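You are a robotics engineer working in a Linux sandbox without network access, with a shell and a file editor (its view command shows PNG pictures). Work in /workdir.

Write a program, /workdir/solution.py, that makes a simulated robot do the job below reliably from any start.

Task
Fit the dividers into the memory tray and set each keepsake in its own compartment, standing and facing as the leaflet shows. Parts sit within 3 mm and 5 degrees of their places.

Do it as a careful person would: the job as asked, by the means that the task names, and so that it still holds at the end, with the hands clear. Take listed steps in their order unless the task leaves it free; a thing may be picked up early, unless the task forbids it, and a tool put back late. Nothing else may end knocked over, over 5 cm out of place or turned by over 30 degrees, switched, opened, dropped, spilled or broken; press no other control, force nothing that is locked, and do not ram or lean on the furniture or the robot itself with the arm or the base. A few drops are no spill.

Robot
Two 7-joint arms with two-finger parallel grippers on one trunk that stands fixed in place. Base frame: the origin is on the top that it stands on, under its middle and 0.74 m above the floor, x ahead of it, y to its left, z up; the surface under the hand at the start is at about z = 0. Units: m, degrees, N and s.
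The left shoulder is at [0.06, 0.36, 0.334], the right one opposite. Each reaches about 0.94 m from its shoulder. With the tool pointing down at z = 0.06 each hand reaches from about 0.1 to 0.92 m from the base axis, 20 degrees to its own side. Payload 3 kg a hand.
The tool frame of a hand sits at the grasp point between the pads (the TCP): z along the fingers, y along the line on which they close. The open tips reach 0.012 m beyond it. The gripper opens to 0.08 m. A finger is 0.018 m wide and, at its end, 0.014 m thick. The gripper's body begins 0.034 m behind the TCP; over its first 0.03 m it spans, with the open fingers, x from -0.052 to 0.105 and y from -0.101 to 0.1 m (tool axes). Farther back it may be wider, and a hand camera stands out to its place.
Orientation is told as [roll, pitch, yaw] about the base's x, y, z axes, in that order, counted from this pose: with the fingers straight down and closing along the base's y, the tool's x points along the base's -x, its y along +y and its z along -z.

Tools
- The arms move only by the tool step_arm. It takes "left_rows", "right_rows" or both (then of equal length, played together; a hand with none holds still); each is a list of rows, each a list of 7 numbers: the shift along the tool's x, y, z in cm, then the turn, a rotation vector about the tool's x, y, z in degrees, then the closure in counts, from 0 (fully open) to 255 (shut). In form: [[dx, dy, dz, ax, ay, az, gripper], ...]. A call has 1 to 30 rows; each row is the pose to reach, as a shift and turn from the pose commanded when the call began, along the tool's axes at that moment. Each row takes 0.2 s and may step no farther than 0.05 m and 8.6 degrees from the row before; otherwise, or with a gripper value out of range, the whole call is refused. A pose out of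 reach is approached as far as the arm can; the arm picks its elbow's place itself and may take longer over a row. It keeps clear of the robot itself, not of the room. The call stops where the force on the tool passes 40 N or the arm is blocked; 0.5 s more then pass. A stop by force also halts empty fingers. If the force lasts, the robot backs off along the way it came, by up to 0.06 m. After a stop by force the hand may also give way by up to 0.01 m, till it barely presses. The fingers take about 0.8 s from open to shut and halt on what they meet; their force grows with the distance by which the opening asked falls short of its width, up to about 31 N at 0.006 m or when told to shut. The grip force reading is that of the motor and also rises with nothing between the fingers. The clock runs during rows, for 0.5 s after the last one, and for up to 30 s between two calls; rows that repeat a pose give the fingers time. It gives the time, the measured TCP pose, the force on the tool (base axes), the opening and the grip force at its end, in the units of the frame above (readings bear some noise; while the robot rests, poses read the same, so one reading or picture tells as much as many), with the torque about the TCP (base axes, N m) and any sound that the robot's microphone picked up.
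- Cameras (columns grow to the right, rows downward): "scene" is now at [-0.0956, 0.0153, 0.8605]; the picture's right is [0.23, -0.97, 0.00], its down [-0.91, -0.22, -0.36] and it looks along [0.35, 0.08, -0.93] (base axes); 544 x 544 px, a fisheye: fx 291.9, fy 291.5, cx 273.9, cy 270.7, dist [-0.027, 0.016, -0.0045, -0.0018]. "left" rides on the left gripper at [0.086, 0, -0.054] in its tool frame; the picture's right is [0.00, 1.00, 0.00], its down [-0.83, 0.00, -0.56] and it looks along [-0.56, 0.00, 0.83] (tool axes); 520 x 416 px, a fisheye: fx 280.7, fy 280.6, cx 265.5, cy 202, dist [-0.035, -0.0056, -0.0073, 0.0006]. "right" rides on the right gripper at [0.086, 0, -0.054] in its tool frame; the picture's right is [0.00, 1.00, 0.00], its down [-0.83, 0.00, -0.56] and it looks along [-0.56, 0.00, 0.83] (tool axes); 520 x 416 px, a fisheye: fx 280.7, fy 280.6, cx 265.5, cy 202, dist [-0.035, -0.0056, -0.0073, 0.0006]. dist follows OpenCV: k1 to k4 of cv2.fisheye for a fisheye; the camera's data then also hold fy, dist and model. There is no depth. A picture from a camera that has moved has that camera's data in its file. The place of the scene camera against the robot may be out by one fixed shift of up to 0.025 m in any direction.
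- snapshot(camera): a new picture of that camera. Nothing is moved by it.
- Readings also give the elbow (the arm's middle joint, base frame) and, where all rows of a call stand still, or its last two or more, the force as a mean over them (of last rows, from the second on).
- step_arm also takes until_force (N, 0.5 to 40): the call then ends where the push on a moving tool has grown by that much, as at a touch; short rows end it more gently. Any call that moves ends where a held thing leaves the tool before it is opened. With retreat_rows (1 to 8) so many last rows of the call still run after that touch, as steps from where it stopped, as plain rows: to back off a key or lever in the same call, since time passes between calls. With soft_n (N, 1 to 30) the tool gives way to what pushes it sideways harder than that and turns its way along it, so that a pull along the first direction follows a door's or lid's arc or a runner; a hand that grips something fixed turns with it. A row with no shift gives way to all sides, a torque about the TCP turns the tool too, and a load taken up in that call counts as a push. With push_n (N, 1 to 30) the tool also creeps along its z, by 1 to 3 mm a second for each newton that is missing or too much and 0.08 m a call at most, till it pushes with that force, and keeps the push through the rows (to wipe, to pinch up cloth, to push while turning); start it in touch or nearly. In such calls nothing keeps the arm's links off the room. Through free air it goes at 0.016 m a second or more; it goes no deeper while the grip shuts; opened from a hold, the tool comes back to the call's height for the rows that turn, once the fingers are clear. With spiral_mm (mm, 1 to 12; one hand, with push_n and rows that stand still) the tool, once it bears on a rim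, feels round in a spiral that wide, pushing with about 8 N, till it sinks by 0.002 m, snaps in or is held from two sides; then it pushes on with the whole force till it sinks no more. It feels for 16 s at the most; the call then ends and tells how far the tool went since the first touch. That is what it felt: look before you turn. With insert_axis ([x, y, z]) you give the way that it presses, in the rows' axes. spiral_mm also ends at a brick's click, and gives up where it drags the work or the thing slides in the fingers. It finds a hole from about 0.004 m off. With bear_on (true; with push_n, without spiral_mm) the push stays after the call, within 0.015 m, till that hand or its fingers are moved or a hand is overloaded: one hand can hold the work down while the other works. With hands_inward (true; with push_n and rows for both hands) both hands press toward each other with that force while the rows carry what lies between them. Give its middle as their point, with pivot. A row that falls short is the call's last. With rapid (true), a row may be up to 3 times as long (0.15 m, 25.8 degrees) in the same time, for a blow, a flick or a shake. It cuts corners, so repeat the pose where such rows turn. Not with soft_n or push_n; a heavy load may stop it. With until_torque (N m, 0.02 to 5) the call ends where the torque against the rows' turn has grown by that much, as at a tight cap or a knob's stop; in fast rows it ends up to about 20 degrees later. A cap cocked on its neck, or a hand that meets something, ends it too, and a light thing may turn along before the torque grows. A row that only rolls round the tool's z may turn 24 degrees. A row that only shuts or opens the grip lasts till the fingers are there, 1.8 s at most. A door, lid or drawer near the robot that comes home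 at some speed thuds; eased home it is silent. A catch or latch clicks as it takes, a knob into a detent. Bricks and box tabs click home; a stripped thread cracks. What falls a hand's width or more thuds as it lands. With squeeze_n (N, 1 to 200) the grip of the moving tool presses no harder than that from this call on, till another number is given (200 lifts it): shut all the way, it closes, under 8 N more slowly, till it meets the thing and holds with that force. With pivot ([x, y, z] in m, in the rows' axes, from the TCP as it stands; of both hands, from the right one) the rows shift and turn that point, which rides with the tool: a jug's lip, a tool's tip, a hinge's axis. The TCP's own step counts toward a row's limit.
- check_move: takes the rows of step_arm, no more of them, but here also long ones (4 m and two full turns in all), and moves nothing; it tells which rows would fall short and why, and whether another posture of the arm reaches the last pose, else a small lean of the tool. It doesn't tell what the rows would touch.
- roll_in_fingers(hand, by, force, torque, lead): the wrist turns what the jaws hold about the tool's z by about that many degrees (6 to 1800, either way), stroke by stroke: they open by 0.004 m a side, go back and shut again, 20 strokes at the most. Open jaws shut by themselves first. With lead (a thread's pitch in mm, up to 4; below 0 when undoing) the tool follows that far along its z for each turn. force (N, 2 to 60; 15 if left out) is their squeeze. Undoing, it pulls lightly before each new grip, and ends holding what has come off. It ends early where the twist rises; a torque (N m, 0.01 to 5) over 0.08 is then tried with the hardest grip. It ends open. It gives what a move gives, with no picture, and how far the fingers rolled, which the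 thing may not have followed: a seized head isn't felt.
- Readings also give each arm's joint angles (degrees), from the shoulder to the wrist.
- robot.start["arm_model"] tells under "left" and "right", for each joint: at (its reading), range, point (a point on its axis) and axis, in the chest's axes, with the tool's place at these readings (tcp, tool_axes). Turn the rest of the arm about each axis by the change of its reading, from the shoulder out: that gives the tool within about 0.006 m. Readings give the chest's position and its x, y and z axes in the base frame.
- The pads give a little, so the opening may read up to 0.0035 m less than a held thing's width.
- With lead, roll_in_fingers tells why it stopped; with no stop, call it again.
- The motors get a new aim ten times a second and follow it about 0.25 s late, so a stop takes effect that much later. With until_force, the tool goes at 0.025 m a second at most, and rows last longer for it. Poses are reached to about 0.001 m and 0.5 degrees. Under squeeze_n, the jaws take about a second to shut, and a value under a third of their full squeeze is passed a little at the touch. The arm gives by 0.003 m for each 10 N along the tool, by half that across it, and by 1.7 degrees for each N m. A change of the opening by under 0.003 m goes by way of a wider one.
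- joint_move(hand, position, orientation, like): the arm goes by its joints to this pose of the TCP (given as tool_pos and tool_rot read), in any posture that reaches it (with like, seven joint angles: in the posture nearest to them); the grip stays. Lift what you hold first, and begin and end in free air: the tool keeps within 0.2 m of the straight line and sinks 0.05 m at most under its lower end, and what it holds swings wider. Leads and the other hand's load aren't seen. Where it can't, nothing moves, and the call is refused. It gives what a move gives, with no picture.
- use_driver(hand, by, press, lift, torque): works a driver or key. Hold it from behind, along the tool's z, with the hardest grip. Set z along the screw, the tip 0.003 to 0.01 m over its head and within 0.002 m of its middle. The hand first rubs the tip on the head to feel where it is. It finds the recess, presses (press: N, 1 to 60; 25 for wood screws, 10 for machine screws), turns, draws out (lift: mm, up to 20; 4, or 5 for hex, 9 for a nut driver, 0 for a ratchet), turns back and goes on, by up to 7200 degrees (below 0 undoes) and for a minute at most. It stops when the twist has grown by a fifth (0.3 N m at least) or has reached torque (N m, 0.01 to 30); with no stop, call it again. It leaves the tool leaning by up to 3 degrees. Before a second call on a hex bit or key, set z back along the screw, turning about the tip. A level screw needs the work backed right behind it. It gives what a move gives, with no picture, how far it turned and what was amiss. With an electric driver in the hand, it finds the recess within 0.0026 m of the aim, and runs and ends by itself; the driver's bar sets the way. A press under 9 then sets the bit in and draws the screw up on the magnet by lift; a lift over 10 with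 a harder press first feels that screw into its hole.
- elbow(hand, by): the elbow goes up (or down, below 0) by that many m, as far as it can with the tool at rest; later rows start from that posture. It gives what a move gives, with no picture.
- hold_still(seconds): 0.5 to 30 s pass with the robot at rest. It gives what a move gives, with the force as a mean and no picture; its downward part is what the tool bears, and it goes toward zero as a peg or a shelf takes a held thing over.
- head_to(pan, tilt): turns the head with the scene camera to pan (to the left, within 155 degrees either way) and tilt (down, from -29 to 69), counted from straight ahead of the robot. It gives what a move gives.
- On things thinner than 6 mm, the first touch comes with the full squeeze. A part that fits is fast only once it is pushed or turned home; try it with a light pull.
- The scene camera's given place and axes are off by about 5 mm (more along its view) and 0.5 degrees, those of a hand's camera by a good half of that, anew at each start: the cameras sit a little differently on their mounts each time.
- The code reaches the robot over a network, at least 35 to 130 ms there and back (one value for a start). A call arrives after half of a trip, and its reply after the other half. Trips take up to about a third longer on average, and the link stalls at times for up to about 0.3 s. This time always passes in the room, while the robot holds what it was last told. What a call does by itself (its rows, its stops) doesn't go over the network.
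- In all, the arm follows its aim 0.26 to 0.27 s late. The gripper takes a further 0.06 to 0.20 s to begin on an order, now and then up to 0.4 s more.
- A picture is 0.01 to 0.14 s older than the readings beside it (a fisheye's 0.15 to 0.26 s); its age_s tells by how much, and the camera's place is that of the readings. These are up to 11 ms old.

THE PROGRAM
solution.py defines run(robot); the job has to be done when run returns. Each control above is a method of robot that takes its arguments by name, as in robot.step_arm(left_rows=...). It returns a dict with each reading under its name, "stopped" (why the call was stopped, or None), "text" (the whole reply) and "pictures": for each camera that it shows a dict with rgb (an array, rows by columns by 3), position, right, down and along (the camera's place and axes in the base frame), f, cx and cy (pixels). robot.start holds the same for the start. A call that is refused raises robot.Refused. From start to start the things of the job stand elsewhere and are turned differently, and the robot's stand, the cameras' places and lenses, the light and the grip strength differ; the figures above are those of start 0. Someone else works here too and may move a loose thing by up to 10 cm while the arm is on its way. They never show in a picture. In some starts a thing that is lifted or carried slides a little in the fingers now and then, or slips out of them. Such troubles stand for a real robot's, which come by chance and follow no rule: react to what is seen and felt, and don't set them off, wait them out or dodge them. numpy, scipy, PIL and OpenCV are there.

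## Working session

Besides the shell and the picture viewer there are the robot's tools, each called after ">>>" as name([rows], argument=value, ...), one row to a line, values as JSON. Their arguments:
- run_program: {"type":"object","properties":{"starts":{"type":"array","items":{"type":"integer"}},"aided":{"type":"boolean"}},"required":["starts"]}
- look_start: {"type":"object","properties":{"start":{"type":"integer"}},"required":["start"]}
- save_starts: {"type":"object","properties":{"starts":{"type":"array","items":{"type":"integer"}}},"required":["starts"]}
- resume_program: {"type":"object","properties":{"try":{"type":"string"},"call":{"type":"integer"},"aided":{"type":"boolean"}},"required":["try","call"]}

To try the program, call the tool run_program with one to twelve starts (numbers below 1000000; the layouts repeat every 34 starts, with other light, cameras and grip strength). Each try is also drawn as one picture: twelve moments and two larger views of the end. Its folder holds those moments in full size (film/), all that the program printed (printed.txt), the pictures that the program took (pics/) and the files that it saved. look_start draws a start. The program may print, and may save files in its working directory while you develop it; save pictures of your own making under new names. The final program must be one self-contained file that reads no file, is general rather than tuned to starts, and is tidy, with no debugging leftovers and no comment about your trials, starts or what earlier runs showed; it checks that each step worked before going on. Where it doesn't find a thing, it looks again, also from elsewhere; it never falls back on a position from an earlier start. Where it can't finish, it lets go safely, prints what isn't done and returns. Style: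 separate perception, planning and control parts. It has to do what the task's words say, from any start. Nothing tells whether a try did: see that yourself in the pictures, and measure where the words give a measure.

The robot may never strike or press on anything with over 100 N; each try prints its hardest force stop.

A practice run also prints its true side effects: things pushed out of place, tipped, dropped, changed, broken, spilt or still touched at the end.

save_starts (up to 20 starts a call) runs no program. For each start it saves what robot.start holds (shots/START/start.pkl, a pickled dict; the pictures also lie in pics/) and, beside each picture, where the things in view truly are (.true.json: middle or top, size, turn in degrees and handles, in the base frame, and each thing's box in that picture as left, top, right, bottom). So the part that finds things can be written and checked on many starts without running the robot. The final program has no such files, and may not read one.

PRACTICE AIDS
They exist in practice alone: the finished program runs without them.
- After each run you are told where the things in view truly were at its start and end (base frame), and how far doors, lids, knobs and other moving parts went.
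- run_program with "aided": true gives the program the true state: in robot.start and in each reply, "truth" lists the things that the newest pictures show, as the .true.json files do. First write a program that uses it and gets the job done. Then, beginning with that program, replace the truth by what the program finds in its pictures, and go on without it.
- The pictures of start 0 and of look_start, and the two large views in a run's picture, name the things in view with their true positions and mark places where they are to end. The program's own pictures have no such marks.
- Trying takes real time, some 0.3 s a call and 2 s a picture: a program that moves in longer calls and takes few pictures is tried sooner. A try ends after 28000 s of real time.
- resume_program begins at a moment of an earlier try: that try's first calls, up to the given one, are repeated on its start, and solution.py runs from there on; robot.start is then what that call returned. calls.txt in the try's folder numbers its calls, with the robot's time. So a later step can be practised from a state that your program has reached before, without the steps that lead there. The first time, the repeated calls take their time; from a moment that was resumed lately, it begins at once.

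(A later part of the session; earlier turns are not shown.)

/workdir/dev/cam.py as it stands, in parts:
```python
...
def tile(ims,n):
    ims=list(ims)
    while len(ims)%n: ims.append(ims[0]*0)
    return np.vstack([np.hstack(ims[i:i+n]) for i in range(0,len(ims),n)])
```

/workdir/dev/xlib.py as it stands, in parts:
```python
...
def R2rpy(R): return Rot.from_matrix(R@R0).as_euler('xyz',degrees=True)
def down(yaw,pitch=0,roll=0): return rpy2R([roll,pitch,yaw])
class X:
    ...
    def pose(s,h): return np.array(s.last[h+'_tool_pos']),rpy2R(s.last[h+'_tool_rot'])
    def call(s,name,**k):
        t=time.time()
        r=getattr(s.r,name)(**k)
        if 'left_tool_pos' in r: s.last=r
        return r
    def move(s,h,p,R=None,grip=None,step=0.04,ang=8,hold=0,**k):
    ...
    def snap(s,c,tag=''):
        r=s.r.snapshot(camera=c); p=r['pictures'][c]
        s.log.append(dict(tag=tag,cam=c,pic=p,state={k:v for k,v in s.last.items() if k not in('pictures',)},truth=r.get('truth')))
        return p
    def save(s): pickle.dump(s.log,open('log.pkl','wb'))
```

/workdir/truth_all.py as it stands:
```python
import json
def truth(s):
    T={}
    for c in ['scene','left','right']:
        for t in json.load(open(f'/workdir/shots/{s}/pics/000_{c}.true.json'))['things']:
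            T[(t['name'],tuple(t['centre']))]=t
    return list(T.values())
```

View /workdir/pics/m.png

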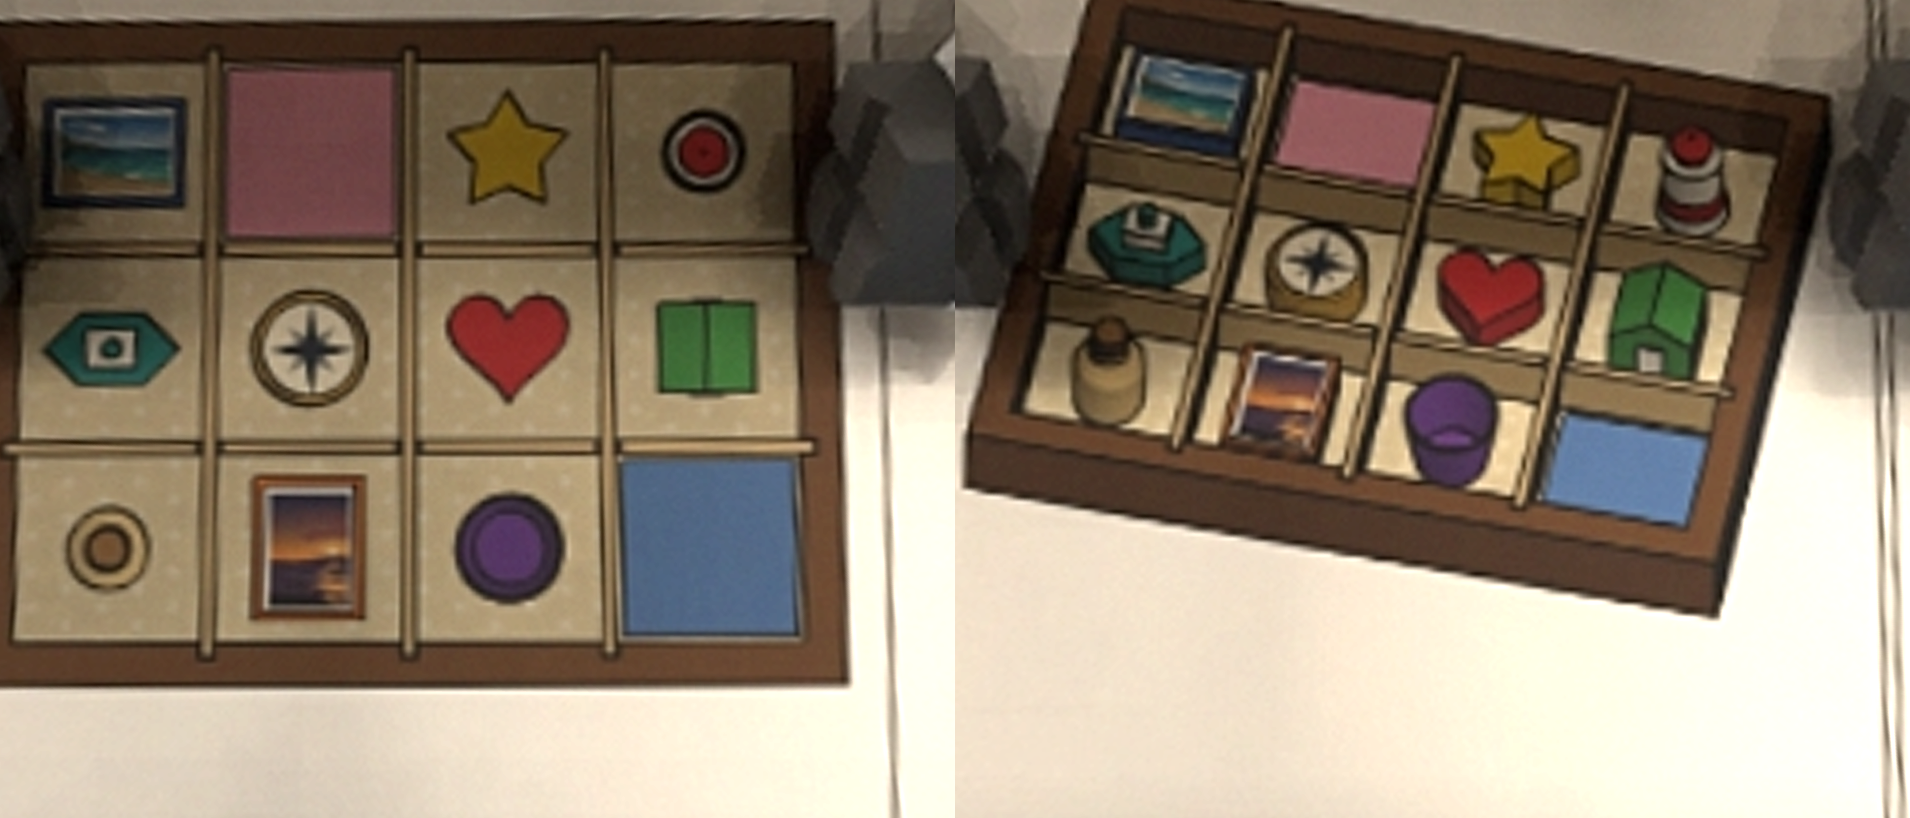

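View /workdir/pics/m2.png

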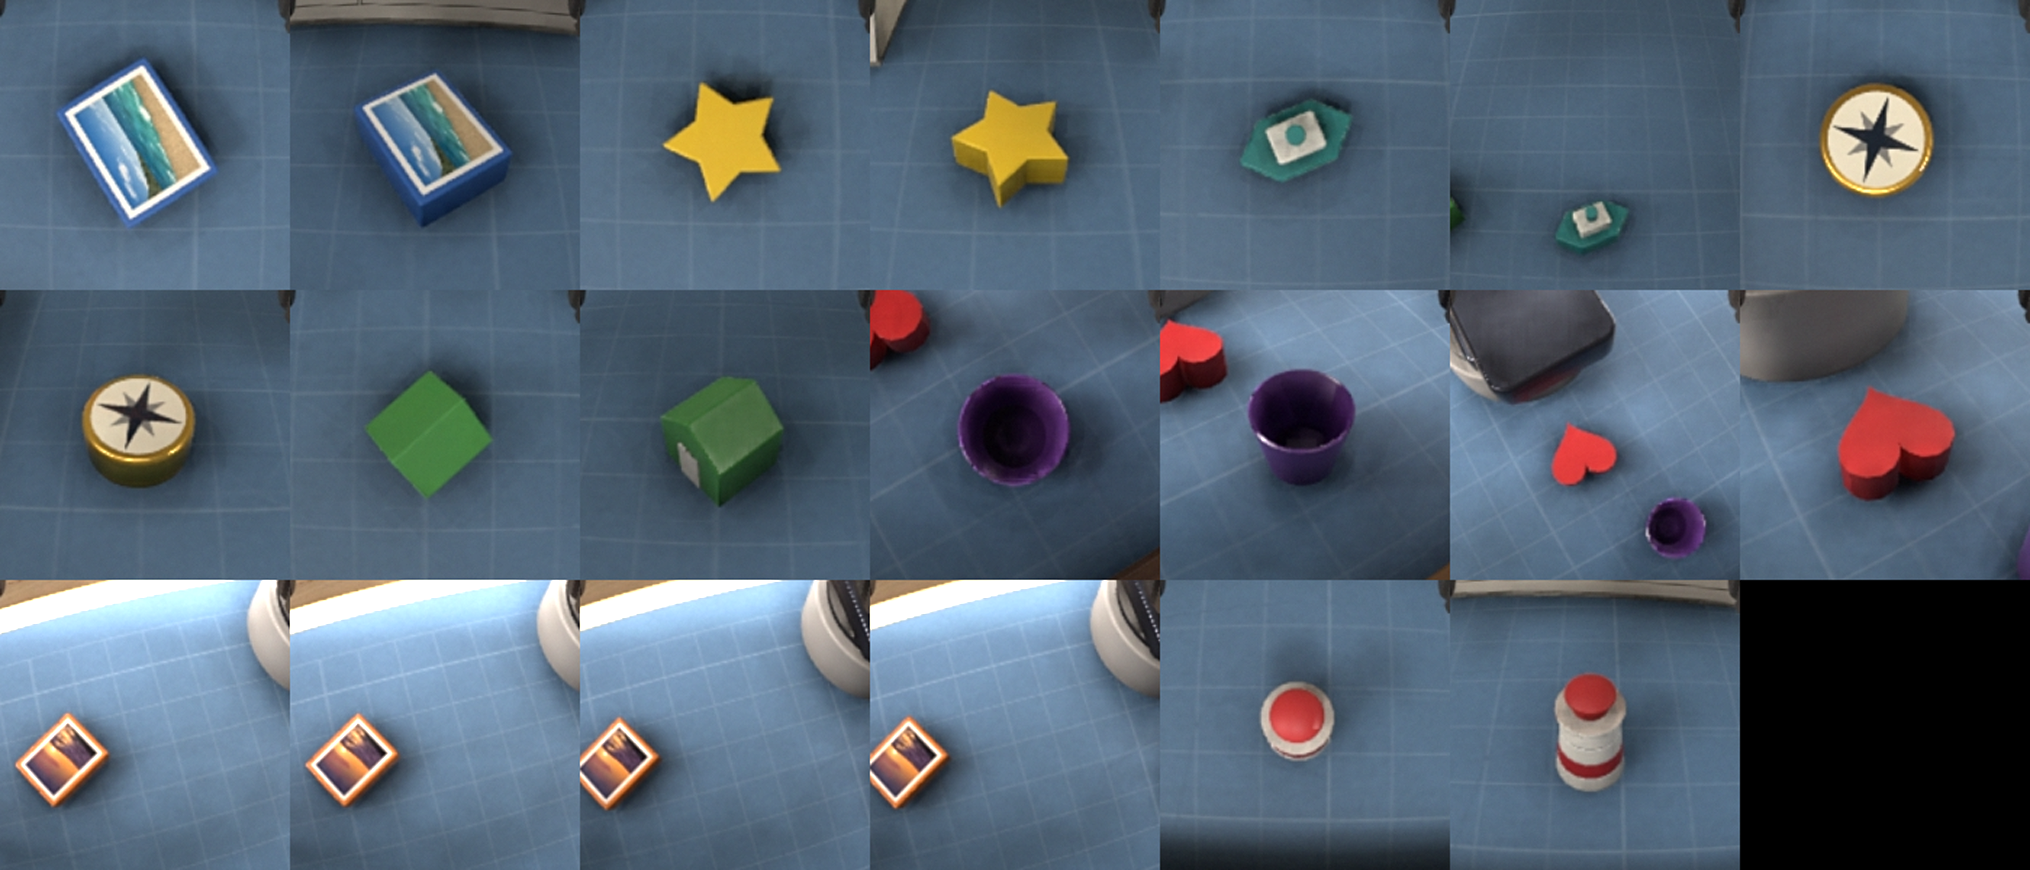

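```bash
cd /workdir; python3 -c "
from truth_all import *
import numpy as np, cv2
im=np.full((900,1500,3),255,np.uint8)
P=lambda x,y:(int(750-y*1000),int(780-x*1000))
for b in (0.36,-0.36):
    cv2.circle(im,P(0.06,b),80,(0,0,0),1); cv2.circle(im,P(0.06,b),275,(150,150,150),1); cv2.circle(im,P(0.06,b),780,(150,150,150),1)
cv2.circle(im,P(0,0),50,(0,0,0),1)
for s in range(34):
    for t in truth(s):
        x,y,_=t['centre']; n=t['name']
        if n=='memory tray': cv2.putText(im,str(s),P(x,y),0,0.5,(0,140,0),2)
        elif 'divider' in n: cv2.circle(im,P(x,y),2,(255,0,0),-1)
        elif 'leaflet' in n: pass
        else:
            cv2.circle(im,P(x,y),3,(0,0,255),-1)
            if x<0.2 or min(np.hypot(x-.06,abs(y)-.36),9)<0.27: cv2.putText(im,f'{s}'+n.split()[0 if 'toy' not in n else -1][:3],P(x,y),0,0.35,(0,0,0),1)
cv2.imwrite('pics/m.png',im)
print([t for t in truth(19) if 'holder' in t['name']])
"
cat > dev/x3.py <<'E'
def run(robot):
    x=X(robot)
    def cm(h,p,R):
        p0,Ra=x.pose(h); d=Ra.T@(np.array(p)-p0); rv=Rot.from_matrix(Ra.T@R).as_rotvec(degrees=True)
        t=time.time(); r=robot.check_move(**{h+'_rows':[[*map(float,d*100),*map(float,rv),0]]}); print(h,p,R2rpy(R).round(),round(time.time()-t,2),{k:v for k,v in r.items() if k!='text'},r['text'])
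    for yaw in (0,60,120,-60):
        cm('right',[0.045,-0.185,0.02],down(yaw))
    cm('left',[0.045,-0.185,0.02],down(-90))
    cm('left',[0.3,0.1,0.02],down(0))
    for pan,tilt in ((0,69),(-60,45),(60,45),(-130,45),(130,45),(0,10)):
        r=robot.head_to(pan=pan,tilt=tilt); print(list(r['pictures'].keys())); x.snap('scene')
    robot.head_to(pan=0,tilt=69)
    try:
        t=time.time(); r=x.call('joint_move',hand='right',position=[0.45,-0.1,0.25],orientation=[0,0,170]); print(time.time()-t,r['text'])
    except robot.Refused as e: print('refused',e)
    x.snap('right')
    r=x.move('right',[0.35,0,0.2],down(180,0)@Rot.from_euler('y',-35,degrees=True).as_matrix()); x.snap('right')
    r=x.move('right',[0.35,0.1,0.3],down(130,0)@Rot.from_euler('y',-45,degrees=True).as_matrix()); x.snap('right')
    x.save()
E
cat dev/xlib.py dev/x3.py > solution.py
```

```text
[{'name': 'divider holder', 'centre': [0.262, 0.547, 0.008], 'size': [0.12, 0.2, 0.015], 'yaw': -101.0, 'tilt': 0, 'foot_top_z': [0.0, 0.015]}]
```

View /workdir/pics/m.png

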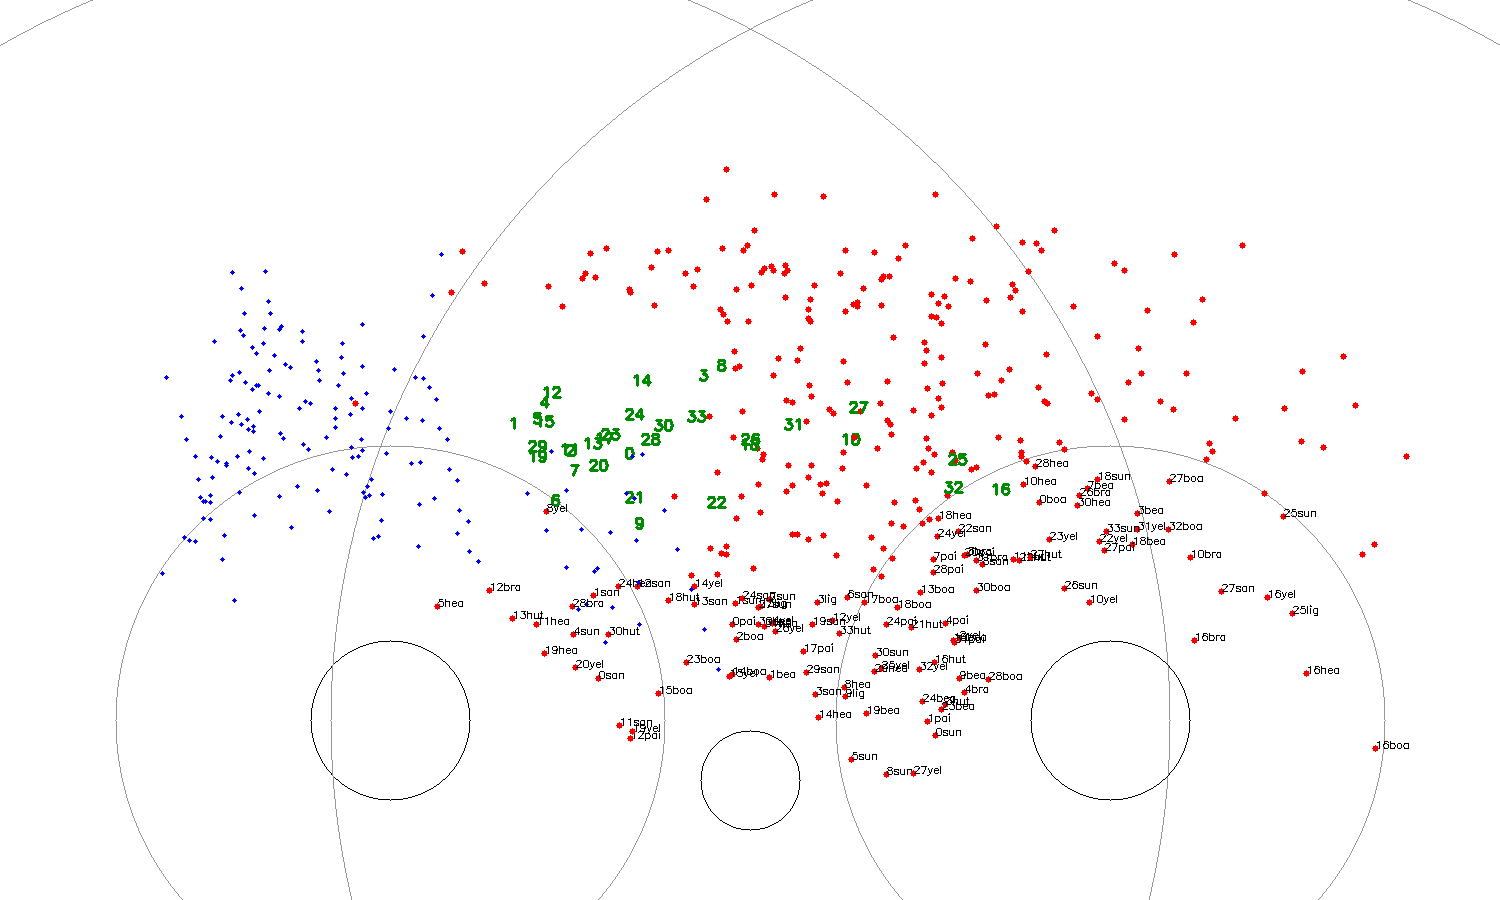

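>>> run_program(starts=[0], aided=true)

```text
start 0: the program ran to its end; ended at 26 s after 25 calls; force stops 0; side effects: none; picture: runs/005_start0/film.png
truly, at the start (base frame, m): memory tray middle [0.322, 0.126, 0.017], turned -90.0 degrees; long divider middle [0.416, 0.465, 0.018], turned -61.0 degrees; long divider middle [0.452, 0.486, 0.018], turned -61.0 degrees; short divider middle [0.306, 0.404, 0.018], turned -61.0 degrees; short divider middle [0.343, 0.424, 0.018], turned -61.0 degrees; short divider middle [0.379, 0.445, 0.018], turned -61.0 degrees; beach photo block middle [0.51, -0.023, 0.009], turned 32.0 degrees; yellow star middle [0.535, -0.155, 0.008], turned -66.0 degrees; toy lighthouse middle [0.491, 0.121, 0.023], turned 137.0 degrees; toy boat middle [0.278, -0.289, 0.015], turned 113.0 degrees; brass compass middle [0.328, -0.093, 0.008], turned -16.0 degrees; toy beach hut middle [0.285, -0.197, 0.017], turned -138.0 degrees; sand bottle middle [0.102, 0.152, 0.021], turned -15.0 degrees; sunset photo block middle [0.045, -0.185, 0.009], turned -150.0 degrees; toy pail middle [0.156, 0.018, 0.014], turned -79.0 degrees; tray leaflet middle [0.675, 0.107, 0.133], turned -94.0 degrees
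truly, at the end (base frame, m): memory tray middle [0.322, 0.126, 0.017], turned -90.0 degrees; long divider middle [0.416, 0.465, 0.018], turned -61.0 degrees; long divider middle [0.452, 0.486, 0.018], turned -61.0 degrees; short divider middle [0.306, 0.404, 0.018], turned -61.0 degrees; short divider middle [0.343, 0.424, 0.018], turned -61.0 degrees; short divider middle [0.379, 0.445, 0.018], turned -61.0 degrees; beach photo block middle [0.51, -0.023, 0.009], turned 32.0 degrees; yellow star middle [0.535, -0.155, 0.008], turned -66.0 degrees; toy lighthouse middle [0.491, 0.121, 0.023], turned 137.0 degrees; toy boat middle [0.278, -0.289, 0.015], turned 113.0 degrees; brass compass middle [0.328, -0.093, 0.008], turned -16.0 degrees; heart keepsake middle [0.09, -0.006, 0.008], turned -97.0 degrees; toy beach hut middle [0.285, -0.197, 0.017], turned -138.0 degrees; sand bottle middle [0.102, 0.152, 0.021], turned -15.0 degrees; sunset photo block middle [0.045, -0.185, 0.009], turned -150.0 degrees; toy pail middle [0.156, 0.018, 0.014], turned -79.0 degrees
': 'short divider', 'centre': [0.343, 0.424, 0.018], 'size': [0.19, 0.004, 0.024], 'yaw': -61.0, 'tilt': 0, 'foot_top_z': [0.006, 0.03]}, {'name': 'short divider', 'centre': [0.379, 0.445, 0.018], 'size': [0.19, 0.004, 0.024], 'yaw': -61.0, 'tilt': 0, 'foot_top_z': [0.006, 0.03]}, {'name': 'beach photo block', 'centre': [0.51, -0.023, 0.009], 'size': [0.044, 0.034, 0.017], 'yaw': 32.0, 'tilt': 0, 'foot_top_z': [0.0, 0.017]}, {'name': 'yellow star', 'centre': [0.535, -0.155, 0.008], 'size': [0.038, 0.036, 0.016], 'yaw': -66.0, 'tilt': 0, 'foot_top_z': [0.0, 0.016]}, {'name': 'toy lighthouse', 'centre': [0.491, 0.121, 0.023], 'size': [0.026, 0.026, 0.046], 'yaw': 137.0, 'tilt': 0, 'foot_top_z': [0.0, 0.046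]}, {'name': 'toy boat', 'centre': [0.278, -0.289, 0.015], 'size': [0.042, 0.022, 0.03], 'yaw': 113.0, 'tilt': 0, 'foot_top_z': [0.0, 0.03]}, {'name': 'brass compass', 'centre': [0.328, -0.093, 0.008], 'size': [0.036, 0.036, 0.016], 'yaw': -16.0, 'tilt': 0, 'foot_top_z': [0.0, 0.016]}, {'name': 'toy beach hut', 'centre': [0.285, -0.197, 0.017], 'size': [0.03, 0.028, 0.033], 'yaw': -138.0, 'tilt': 0, 'foot_top_z': [0.0, 0.033]}, {'name': 'sand bottle', 'centre': [0.102, 0.152, 0.021], 'size': [0.025, 0.025, 0.041], 'yaw': -15.0, 'tilt': 0, 'foot_top_z': [0.0, 0.041]}, {'name': 'sunset photo block', 'centre': [0.045, -0.185, 0.009], 'size': [0.034, 0.044, 0.017], 'yaw': -150.0, 'tilt': 0, 'foot_top_z': [0.0, 0.017]}, {'name': 'toy pail', 'centre': [0.156, 0.018, 0.014], 'size': [0.033, 0.033, 0.027], 'yaw': -79.0, 'tilt': 0, 'foot_top_z': [0.0, 0.027]}, {'name': 'tray leaflet', 'centre': [0.675, 0.107, 0.133], 'size': [0.42, 0.193, 0.265], 'yaw': -94.0, 'tilt': 0, 'foot_top_z': [0.0, 0.265]}], 'pictures': {}} every row is in reach
[]
[]
[]
[]
[]
[]
1.632251501083374 t: 22.2
left_tool_pos: [0.5047, 0.242, 0.2687]
left_tool_rot: [0.0, 0.0, 0.0]
left_force: [-0.3, -0.1, 0.0]
left_moment: [0.01, -0.03, -0.01]
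left_grip_width: 0.0801
left_grasp_force: 0.0
left_joint angles: [6.9, -10.3, 7.9, 140.3, 1.8, 50.0, 13.4]
left_elbow: [0.0819, 0.3436, 0.6596]
right_tool_pos: [0.4502, -0.0999, 0.25]
right_tool_rot: [0.0, -0.2, 169.9]
right_force: [-0.3, 0.3, -0.2]
right_moment: [0.0, 0.02, 0.02]
right_grip_width: 0.0799
right_grasp_force: 0.0
right_joint angles: [46.0, -7.1, -12.3, 139.7, -1.8, 47.3, -134.8]
right_elbow: [0.0999, -0.3435, 0.6611]
chest position: [-0.0, 0.0, 0.3341]
chest axes: [[1.0, 0.0, 0.0], [0.0, 1.0, 0.0], [0.0, 0.0, 1.0]]
head pan, tilt: [0.0, 68.8]
```

```bash
cd /workdir; head -6 runs/005_start0/printed.txt | sed "s/'truth'.*'pictures'//" | cut -c1-700;  python3 -c "
import sys; sys.path.insert(0,'dev')
from cam import *
L=pickle.load(open('runs/005_start0/log.pkl','rb'))
for l in L[:6]: print(l['pic']['position'],l['pic']['along'])
ims=[l['pic']['rgb'] for l in L[:5]]+[cv2.copyMakeBorder(l['pic']['rgb'][::-1,::-1],64,64,12,12,0) for l in L[6:]]
save('m',tile(ims,4),1.2)
"
```

```text
right [0.045, -0.185, 0.02] [0. 0. 0.] 0.51 {'stopped': None, 'right hand would fall short': 'row 1 (row 1: joint 2, 4 at its end (1 is at the shoulder); short by 0.251 m and 0.0 degrees; no clear posture reaches the last pose from here; it does with the tool turned by [-30.0, 0.0, 0.0] degrees about the base axes)', : {}} right hand would fall short: row 1 (row 1: joint 2, 4 at its end (1 is at the shoulder); short by 0.251 m and 0.0 degrees; no clear posture reaches the last pose from here; it does with the tool turned by [-30.0, 0.0, 0.0] degrees about the base axes)
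right [0.045, -0.185, 0.02] [ 0.  0. 60.] 0.4 {'stopped': None, 'right hand would fall short': 'row 1 (row 1: joint 2, 4 at its end (1 is at the shoulder); short by 0.251 m and 28.0 degrees; no clear posture reaches the last pose from here; it does with the tool turned by [-29.0, -8.0, 0.0] degrees about the base axes)', : {}} right hand would fall short: row 1 (row 1: joint 2, 4 at its end (1 is at the shoulder); short by 0.251 m and 28.0 degrees; no clear posture reaches the last pose from here; it does with the tool turned by [-29.0, -8.0, 0.0] degrees about the base axes)
right [0.045, -0.185, 0.02] [  0.   0. 120.] 0.42 {'stopped': None, 'right hand would fall short': 'row 1 (row 1: joint 4 at its end (1 is at the shoulder); short by 0.256 m and 58.0 degrees; no clear posture reaches the last pose from here; it does with the tool turned by [-26.0, -15.0, 0.0] degrees about the base axes)', : {}} right hand would fall short: row 1 (row 1: joint 4 at its end (1 is at the shoulder); short by 0.256 m and 58.0 degrees; no clear posture reaches the last pose from here; it does with the tool turned by [-26.0, -15.0, 0.0] degrees about the base axes)
right [0.045, -0.185, 0.02] [  0.   0. -60.] 0.35 {'stopped': None, 'right hand would fall short': 'row 1 (row 1: joint 2, 4 at its end (1 is at the shoulder); short by 0.251 m and 28.0 degrees; another posture of the arm reaches the last pose)', : {}} right hand would fall short: row 1 (row 1: joint 2, 4 at its end (1 is at the shoulder); short by 0.251 m and 28.0 degrees; another posture of the arm reaches the last pose)
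left [0.045, -0.185, 0.02] [  0.   0. -90.] 0.2 {'stopped': None, 'every row is in reach': '', : {}} every row is in reach
left [0.3, 0.1, 0.02] [0. 0. 0.] 0.17 {'stopped': None, 'every row is in reach': '', : {}} every row is in reach
[-0.0938  0.      0.8605] [ 3.624e-01  1.000e-04 -9.320e-01]
[-0.1092 -0.0877  0.8956] [ 0.3538 -0.6107 -0.7084]
[-0.1091  0.0878  0.8959] [ 0.3549  0.612  -0.7067]
[-0.2252 -0.0779  0.8959] [-0.454  -0.5429 -0.7065]
[-0.2253  0.0778  0.8959] [-0.4551  0.5424 -0.7062]
[-0.0389  0.      0.9658] [ 9.845e-01  4.000e-04 -1.753e-01]
```

View /workdir/pics/m.png

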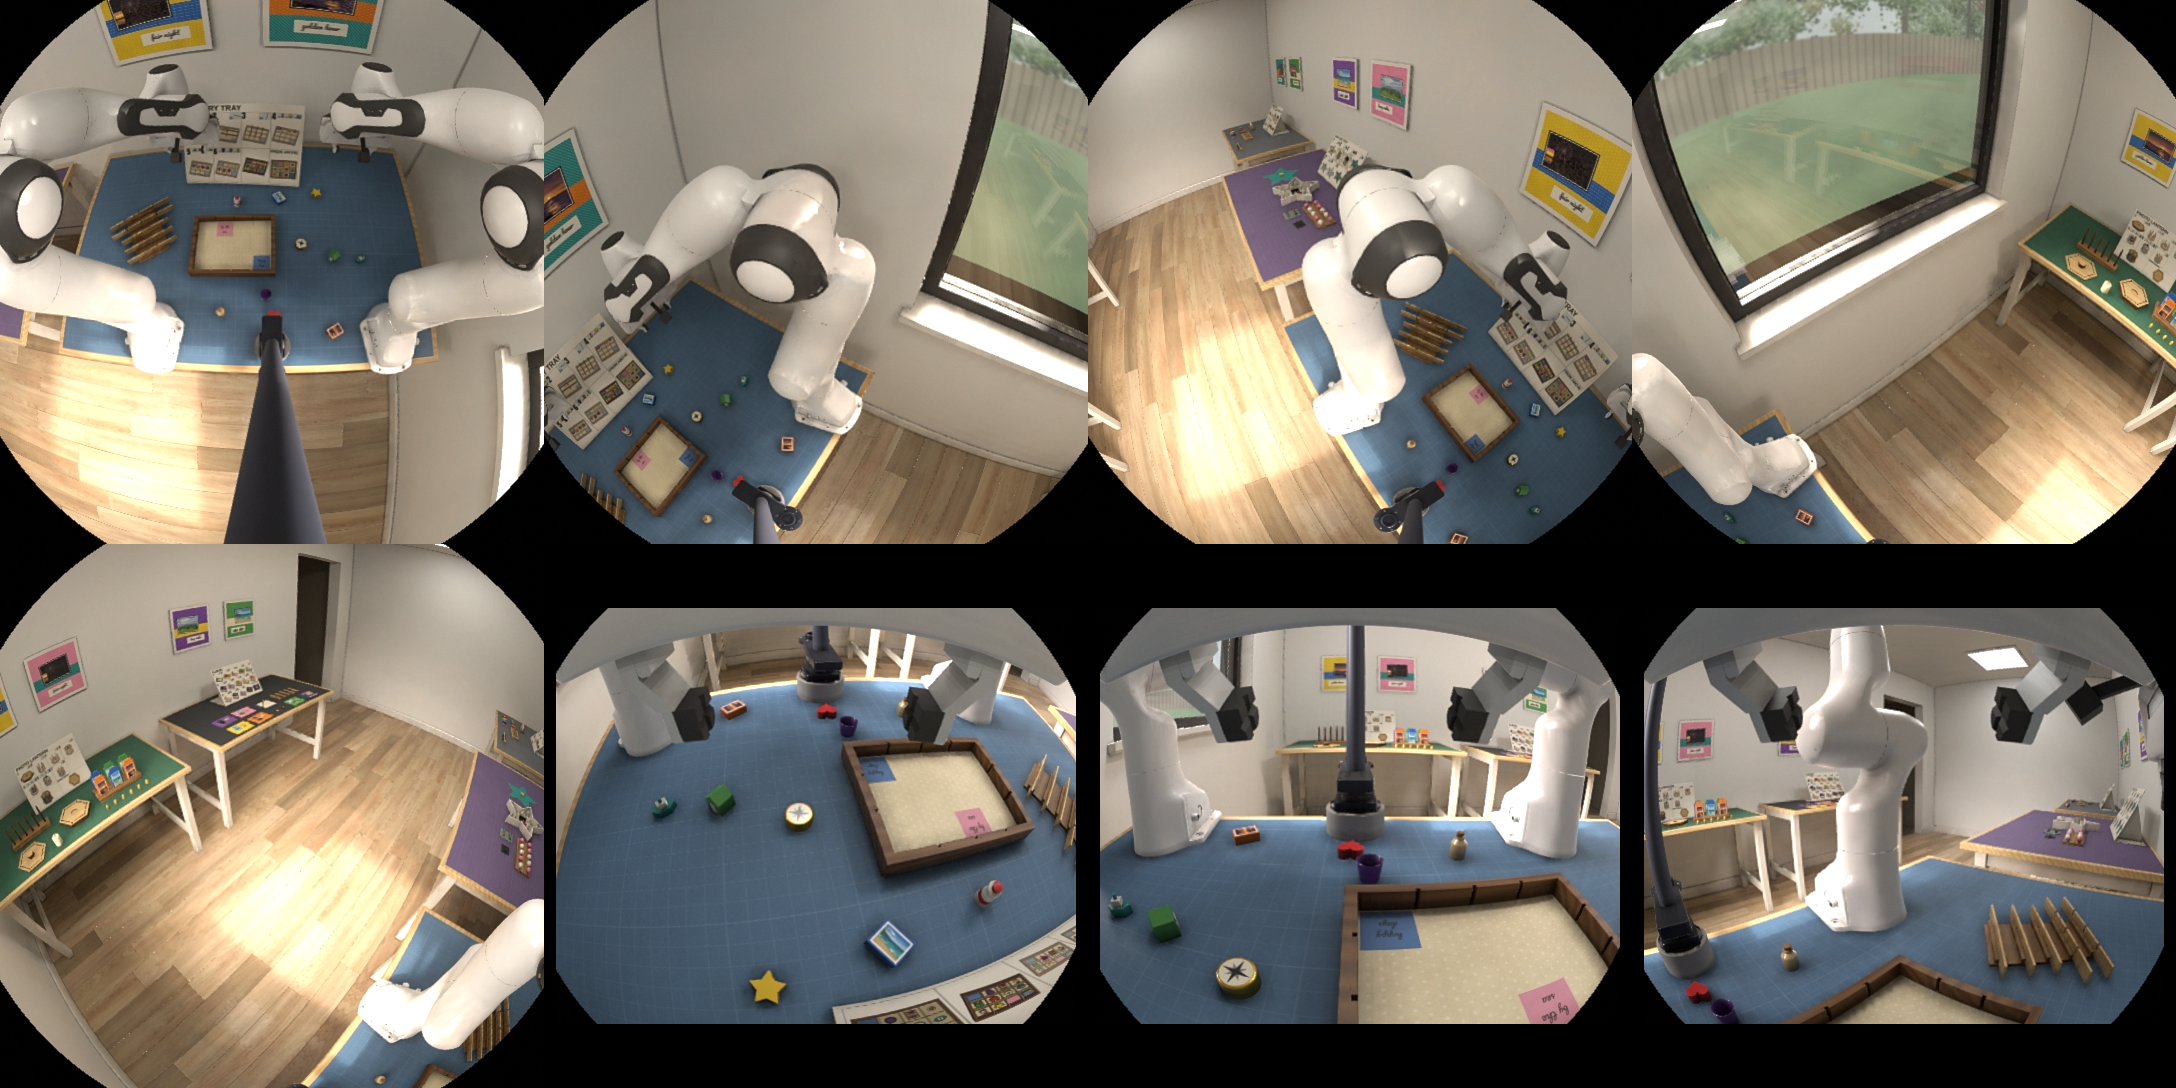

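```bash
mkdir -p /workdir/src && cd /workdir && cat > dev/kin0.py <<'E'
import numpy as np
def _rot(axis,a):
    c,s=np.cos(a),np.sin(a); R=np.zeros(np.shape(a)+(3,3)); i,j=(axis+1)%3,(axis+2)%3
    R[...,axis,axis]=1; R[...,i,i]=c; R[...,j,j]=c; R[...,i,j]=-s; R[...,j,i]=s
    return R
def fk(h,q):
    q=np.radians(q); m=np.diag([1,1. if h=='right' else -1,1])
    R3=_rot(2,q[0])@_rot(1,q[1])@_rot(2,q[2]); E=R3@[0.0825,0,0.316]
    R4=R3@_rot(1,q[3]); W=E+R4@[-0.0825,0,0.384]
    R6=R4@_rot(2,q[4])@_rot(1,q[5]); p=W+R6@[-0.088,0,0.207]
    return m@(p+[0.06,-0.36,0.334]), m@R6@_rot(2,q[6])@m
E
cat > dev/x4.py <<'E'
def run(robot):
    x=X(robot); h='left'
    def rep(tag,r,p,R):
        pm,Rm=x.pose(h); pf,Rf=fk(h,r[h+'_joint angles'])
        print(tag,'t',r['t'],'err mm',((pm-p)*1000).round(1),'deg',Rot.from_matrix(Rm@R.T).as_rotvec(degrees=True).round(2),'fk',((pf-pm)*1000).round(1),Rot.from_matrix(Rf@Rm.T).as_rotvec(degrees=True).round(2),r[h+'_force'],r[h+'_moment'])
    cmd=[None,None]
    def go(p,R,n=1,hold=0,**k):
        d=cmd[1].T@(np.array(p)-cmd[0]); rv=Rot.from_matrix(cmd[1].T@R).as_rotvec(degrees=True)
        rows=[[*map(float,d*100*i/n),*map(float,rv*i/n),0] for i in range(1,n+1)]; rows+=[rows[-1]]*hold
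        r=x.call('step_arm',left_rows=rows,**k); cmd[0]=np.array(p,float); cmd[1]=R; return r
    t=time.time(); r=x.call('joint_move',hand='right',position=list(map(float,fk('right',[0,-30,0,90,0,120,0])[0])),orientation=[0,0,0],like=[0,-30,0,90,0,120,0]); print(r['t'],r['right_joint angles'],time.time()-t)
    p=np.array([0.35,0.126,0.15]); R=down(-90)
    t=time.time(); r=x.call('joint_move',hand=h,position=list(p),orientation=[0,0,-90]); print(time.time()-t); rep('jm',r,p,R); cmd[:]=p,R
    r=x.call('hold_still',seconds=2); rep('hold',r,p,R)
    for d,n in [((0,0,-0.05),2),((0,0,0),1),((0.0005,0,0),1),((0.0005,0,0),1),((0.001,0,0),1),((-0.001,0,0),1),((-0.001,0,0),1),((0,0.001,0),1),((0,0.001,0),1),((0,-0.001,0),1),((0,-0.001,0),1),((0,0,-0.02),4),((0,0,-0.02),8),((0,0,0.04),8),((0.03,0,0),1),((0,0.03,0),1),((-0.03,-0.03,0),10)]:
        p=p+d; r=go(p,R,n); rep(str(d),r,p,R)
    r=go(p,R,1,5); rep('hold5',r,p,R)
    for a in (0.2,0.2,0.2,-0.2,-0.2,-0.2,5,-5):
        R=Rot.from_euler('z',a,degrees=True).as_matrix()@R; r=go(p,R); rep(f'yaw{a}',r,p,R)
    for hh in ('left','right'):
        h=hh
        if h=='right':
            x.call('joint_move',hand='left',position=list(map(float,fk('left',[0,-30,0,90,0,120,0])[0])),orientation=[0,0,0],like=[0,-30,0,90,0,120,0])
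        for yaw,z in ((0,0.13),(-90,0.13),(-150,0.2),(60,0.2),(90,0.1)) if h=='left' else ((0,0.13),(90,0.13),(170,0.2),(-60,0.2),(-90,0.1)):
            R=down(yaw); p=np.array([0.322,0.126,z])+R@[-0.02,0,0]
            t=time.time(); r=x.call('joint_move',hand=h,position=list(map(float,p)),orientation=[0,0,yaw]); print(time.time()-t,r[h+'_joint angles']); rep('jm',r,p,R)
            pic=x.snap(h,'tray'); pm,Rm=x.pose(h); print('   cam in tool',(Rm.T@(pic['position']-pm)*1000).round(1),(Rm.T@pic['along']).round(4),(Rm.T@pic['right']).round(4))
    x.save()
E
cat dev/xlib.py dev/kin0.py dev/x4.py > solution.py
```

```text
(no output)
```

>>> run_program(starts=[0])

```text
start 0: the program ran to its end; ended at 66 s after 50 calls; force stops 0; side effects: none; picture: runs/006_start0/film.png
truly, at the start (base frame, m): memory tray middle [0.322, 0.126, 0.017], turned -90.0 degrees; long divider middle [0.416, 0.465, 0.018], turned -61.0 degrees; long divider middle [0.452, 0.486, 0.018], turned -61.0 degrees; short divider middle [0.306, 0.404, 0.018], turned -61.0 degrees; short divider middle [0.343, 0.424, 0.018], turned -61.0 degrees; short divider middle [0.379, 0.445, 0.018], turned -61.0 degrees; beach photo block middle [0.51, -0.023, 0.009], turned 32.0 degrees; yellow star middle [0.535, -0.155, 0.008], turned -66.0 degrees; toy lighthouse middle [0.491, 0.121, 0.023], turned 137.0 degrees; toy boat middle [0.278, -0.289, 0.015], turned 113.0 degrees; brass compass middle [0.328, -0.093, 0.008], turned -16.0 degrees; toy beach hut middle [0.285, -0.197, 0.017], turned -138.0 degrees; sand bottle middle [0.102, 0.152, 0.021], turned -15.0 degrees; sunset photo block middle [0.045, -0.185, 0.009], turned -150.0 degrees; toy pail middle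 [0.156, 0.018, 0.014], turned -79.0 degrees; tray leaflet middle [0.675, 0.107, 0.133], turned -94.0 degrees
truly, at the end (base frame, m): memory tray middle [0.322, 0.126, 0.017], turned -90.0 degrees; long divider middle [0.416, 0.465, 0.018], turned -61.0 degrees; long divider middle [0.452, 0.486, 0.018], turned -61.0 degrees; short divider middle [0.306, 0.404, 0.018], turned -61.0 degrees; short divider middle [0.343, 0.424, 0.018], turned -61.0 degrees; short divider middle [0.379, 0.445, 0.018], turned -61.0 degrees; beach photo block middle [0.51, -0.023, 0.009], turned 32.0 degrees; yellow star middle [0.535, -0.155, 0.008], turned -66.0 degrees; toy lighthouse middle [0.491, 0.121, 0.023], turned 137.0 degrees; toy boat middle [0.278, -0.289, 0.015], turned 113.0 degrees; brass compass middle [0.328, -0.093, 0.008], turned -16.0 degrees; heart keepsake middle [0.09, -0.006, 0.008], turned -97.0 degrees; toy beach hut middle [0.285, -0.197, 0.017], turned -138.0 degrees; sand bottle middle [0.102, 0.152, 0.021], turned -15.0 degrees; sunset photo block middle [0.045, -0.185, 0.009], turned -150.0 degrees; toy pail middle [0.156, 0.018, 0.014], turned -79.0 degrees
  0.08 -0.04] [0.1, 0.1, -0.4] [-0.01, 0.01, -0.02]
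   cam in tool [ 86.3  -0.1 -53.4] [-5.620e-01 -2.000e-04  8.272e-01] [0.0015 1.     0.0012]
0.9662995338439941 [72.8, -25.8, -31.8, 163.7, -20.2, 40.3, -90.6]
jm t 42.0 err mm [-0.3  0.   0. ] deg [-0.24  0.21  0.1 ] fk [ 0.4 -0.1  0.5] [-0.1  -0.05  0.02] [-0.5, -0.5, 0.3] [0.07, -0.01, 0.02]
   cam in tool [ 86.4  -0.5 -53.4] [-5.623e-01  3.000e-04  8.269e-01] [ 4.000e-04  9.999e-01 -2.000e-04]
2.116657018661499 [-28.3, -59.5, 72.3, 158.4, 62.3, 68.0, 54.1]
jm t 46.2 err mm [0.5 0.2 0.4] deg [0.  0.  0.2] fk [-0.5  0.1 -0.2] [ 0.02  0.06 -0.04] [0.2, 0.2, -0.1] [0.04, -0.01, 0.01]
   cam in tool [ 86.2   0.3 -53.1] [-5.623e-01  5.000e-04  8.269e-01] [-4.000e-04  9.999e-01 -9.000e-04]
0.9517474174499512 [-37.3, -54.7, 94.4, 159.7, 80.0, 55.8, 77.6]
jm t 47.7 err mm [ 0.3  0.2 -0.5] deg [-0.   0.1  0.1] fk [-0.   0.4  0. ] [ 0.07  0.03 -0.02] [0.6, -0.3, 0.1] [0.01, 0.04, -0.02]
   cam in tool [ 86.    0.2 -53.2] [-5.628e-01  5.000e-04  8.267e-01] [-6.0e-04  1.0e+00 -1.1e-03]
1.669288158416748 [82.0, 21.5, -21.8, 124.7, 13.2, 36.0, 51.0]
jm t 54.3 err mm [-0.3  0.1 -0.4] deg [-0.  -0.1 -0.1] fk [-0.2 -0.5 -0.4] [-0.11  0.03 -0.07] [-0.3, 0.5, 0.0] [0.0, 0.0, -0.02]
   cam in tool [ 87.3   1.  -54.5] [-5.626e-01  2.000e-04  8.267e-01] [5.e-04 1.e+00 1.e-04]
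1.5213468074798584 [25.9, 26.2, 36.7, 122.2, -24.7, 39.2, -10.6]
jm t 56.8 err mm [ 0.2 -0.6  0.1] deg [-0.2  0.1 -0. ] fk [-0.1 -0.3 -0.7] [-0.03  0.02 -0.04] [-0.1, 0.0, 1.2] [0.05, 0.01, 0.0]
   cam in tool [ 85.1   0.9 -53.8] [-5.631e-01  4.000e-04  8.263e-01] [-9.0e-04  1.0e+00 -1.1e-03]
1.5405304431915283 [-6.5, 32.2, 73.4, 124.5, -39.9, 52.7, -79.1]
jm t 59.2 err mm [-0.   0.4 -0.2] deg [0. 0. 0.] fk [-0.1  0.5  0.4] [ 0.09 -0.01  0.01] [-0.1, -0.2, 0.8] [-0.01, 0.01, -0.02]
   cam in tool [ 85.2  -0.7 -54.3] [-0.5624 -0.      0.827 ] [1.0000e-04 1.0001e+00 0.0000e+00]
3.35894775390625 [-51.3, -27.1, 109.0, 126.2, 34.5, 49.6, 96.1]
jm t 64.2 err mm [ 0.  -0.2  0.2] deg [ 0.14 -0.04 -0.1 ] fk [ 0.7 -0.1  0.4] [ 0.09 -0.05 -0.05] [0.3, 0.2, -0.2] [0.01, 0.03, -0.01]
   cam in tool [ 87.5  -0.4 -54.5] [-5.615e-01  3.000e-04  8.275e-01] [6.e-04 1.e+00 0.e+00]
0.8433964252471924 [-53.5, -47.2, 114.6, 125.7, 60.6, 49.9, 111.4]
jm t 65.7 err mm [-0.1 -0.4  0.1] deg [-0.1 -0.1  0.1] fk [-0.4 -0.1 -0.3] [-0.02  0.08  0.05] [-0.1, 0.3, 0.1] [0.02, 0.01, -0.01]
   cam in tool [ 87.3  -0.9 -54.4] [-5.615e-01  2.000e-04  8.276e-01] [1.2e-03 1.0e+00 5.0e-04]
```

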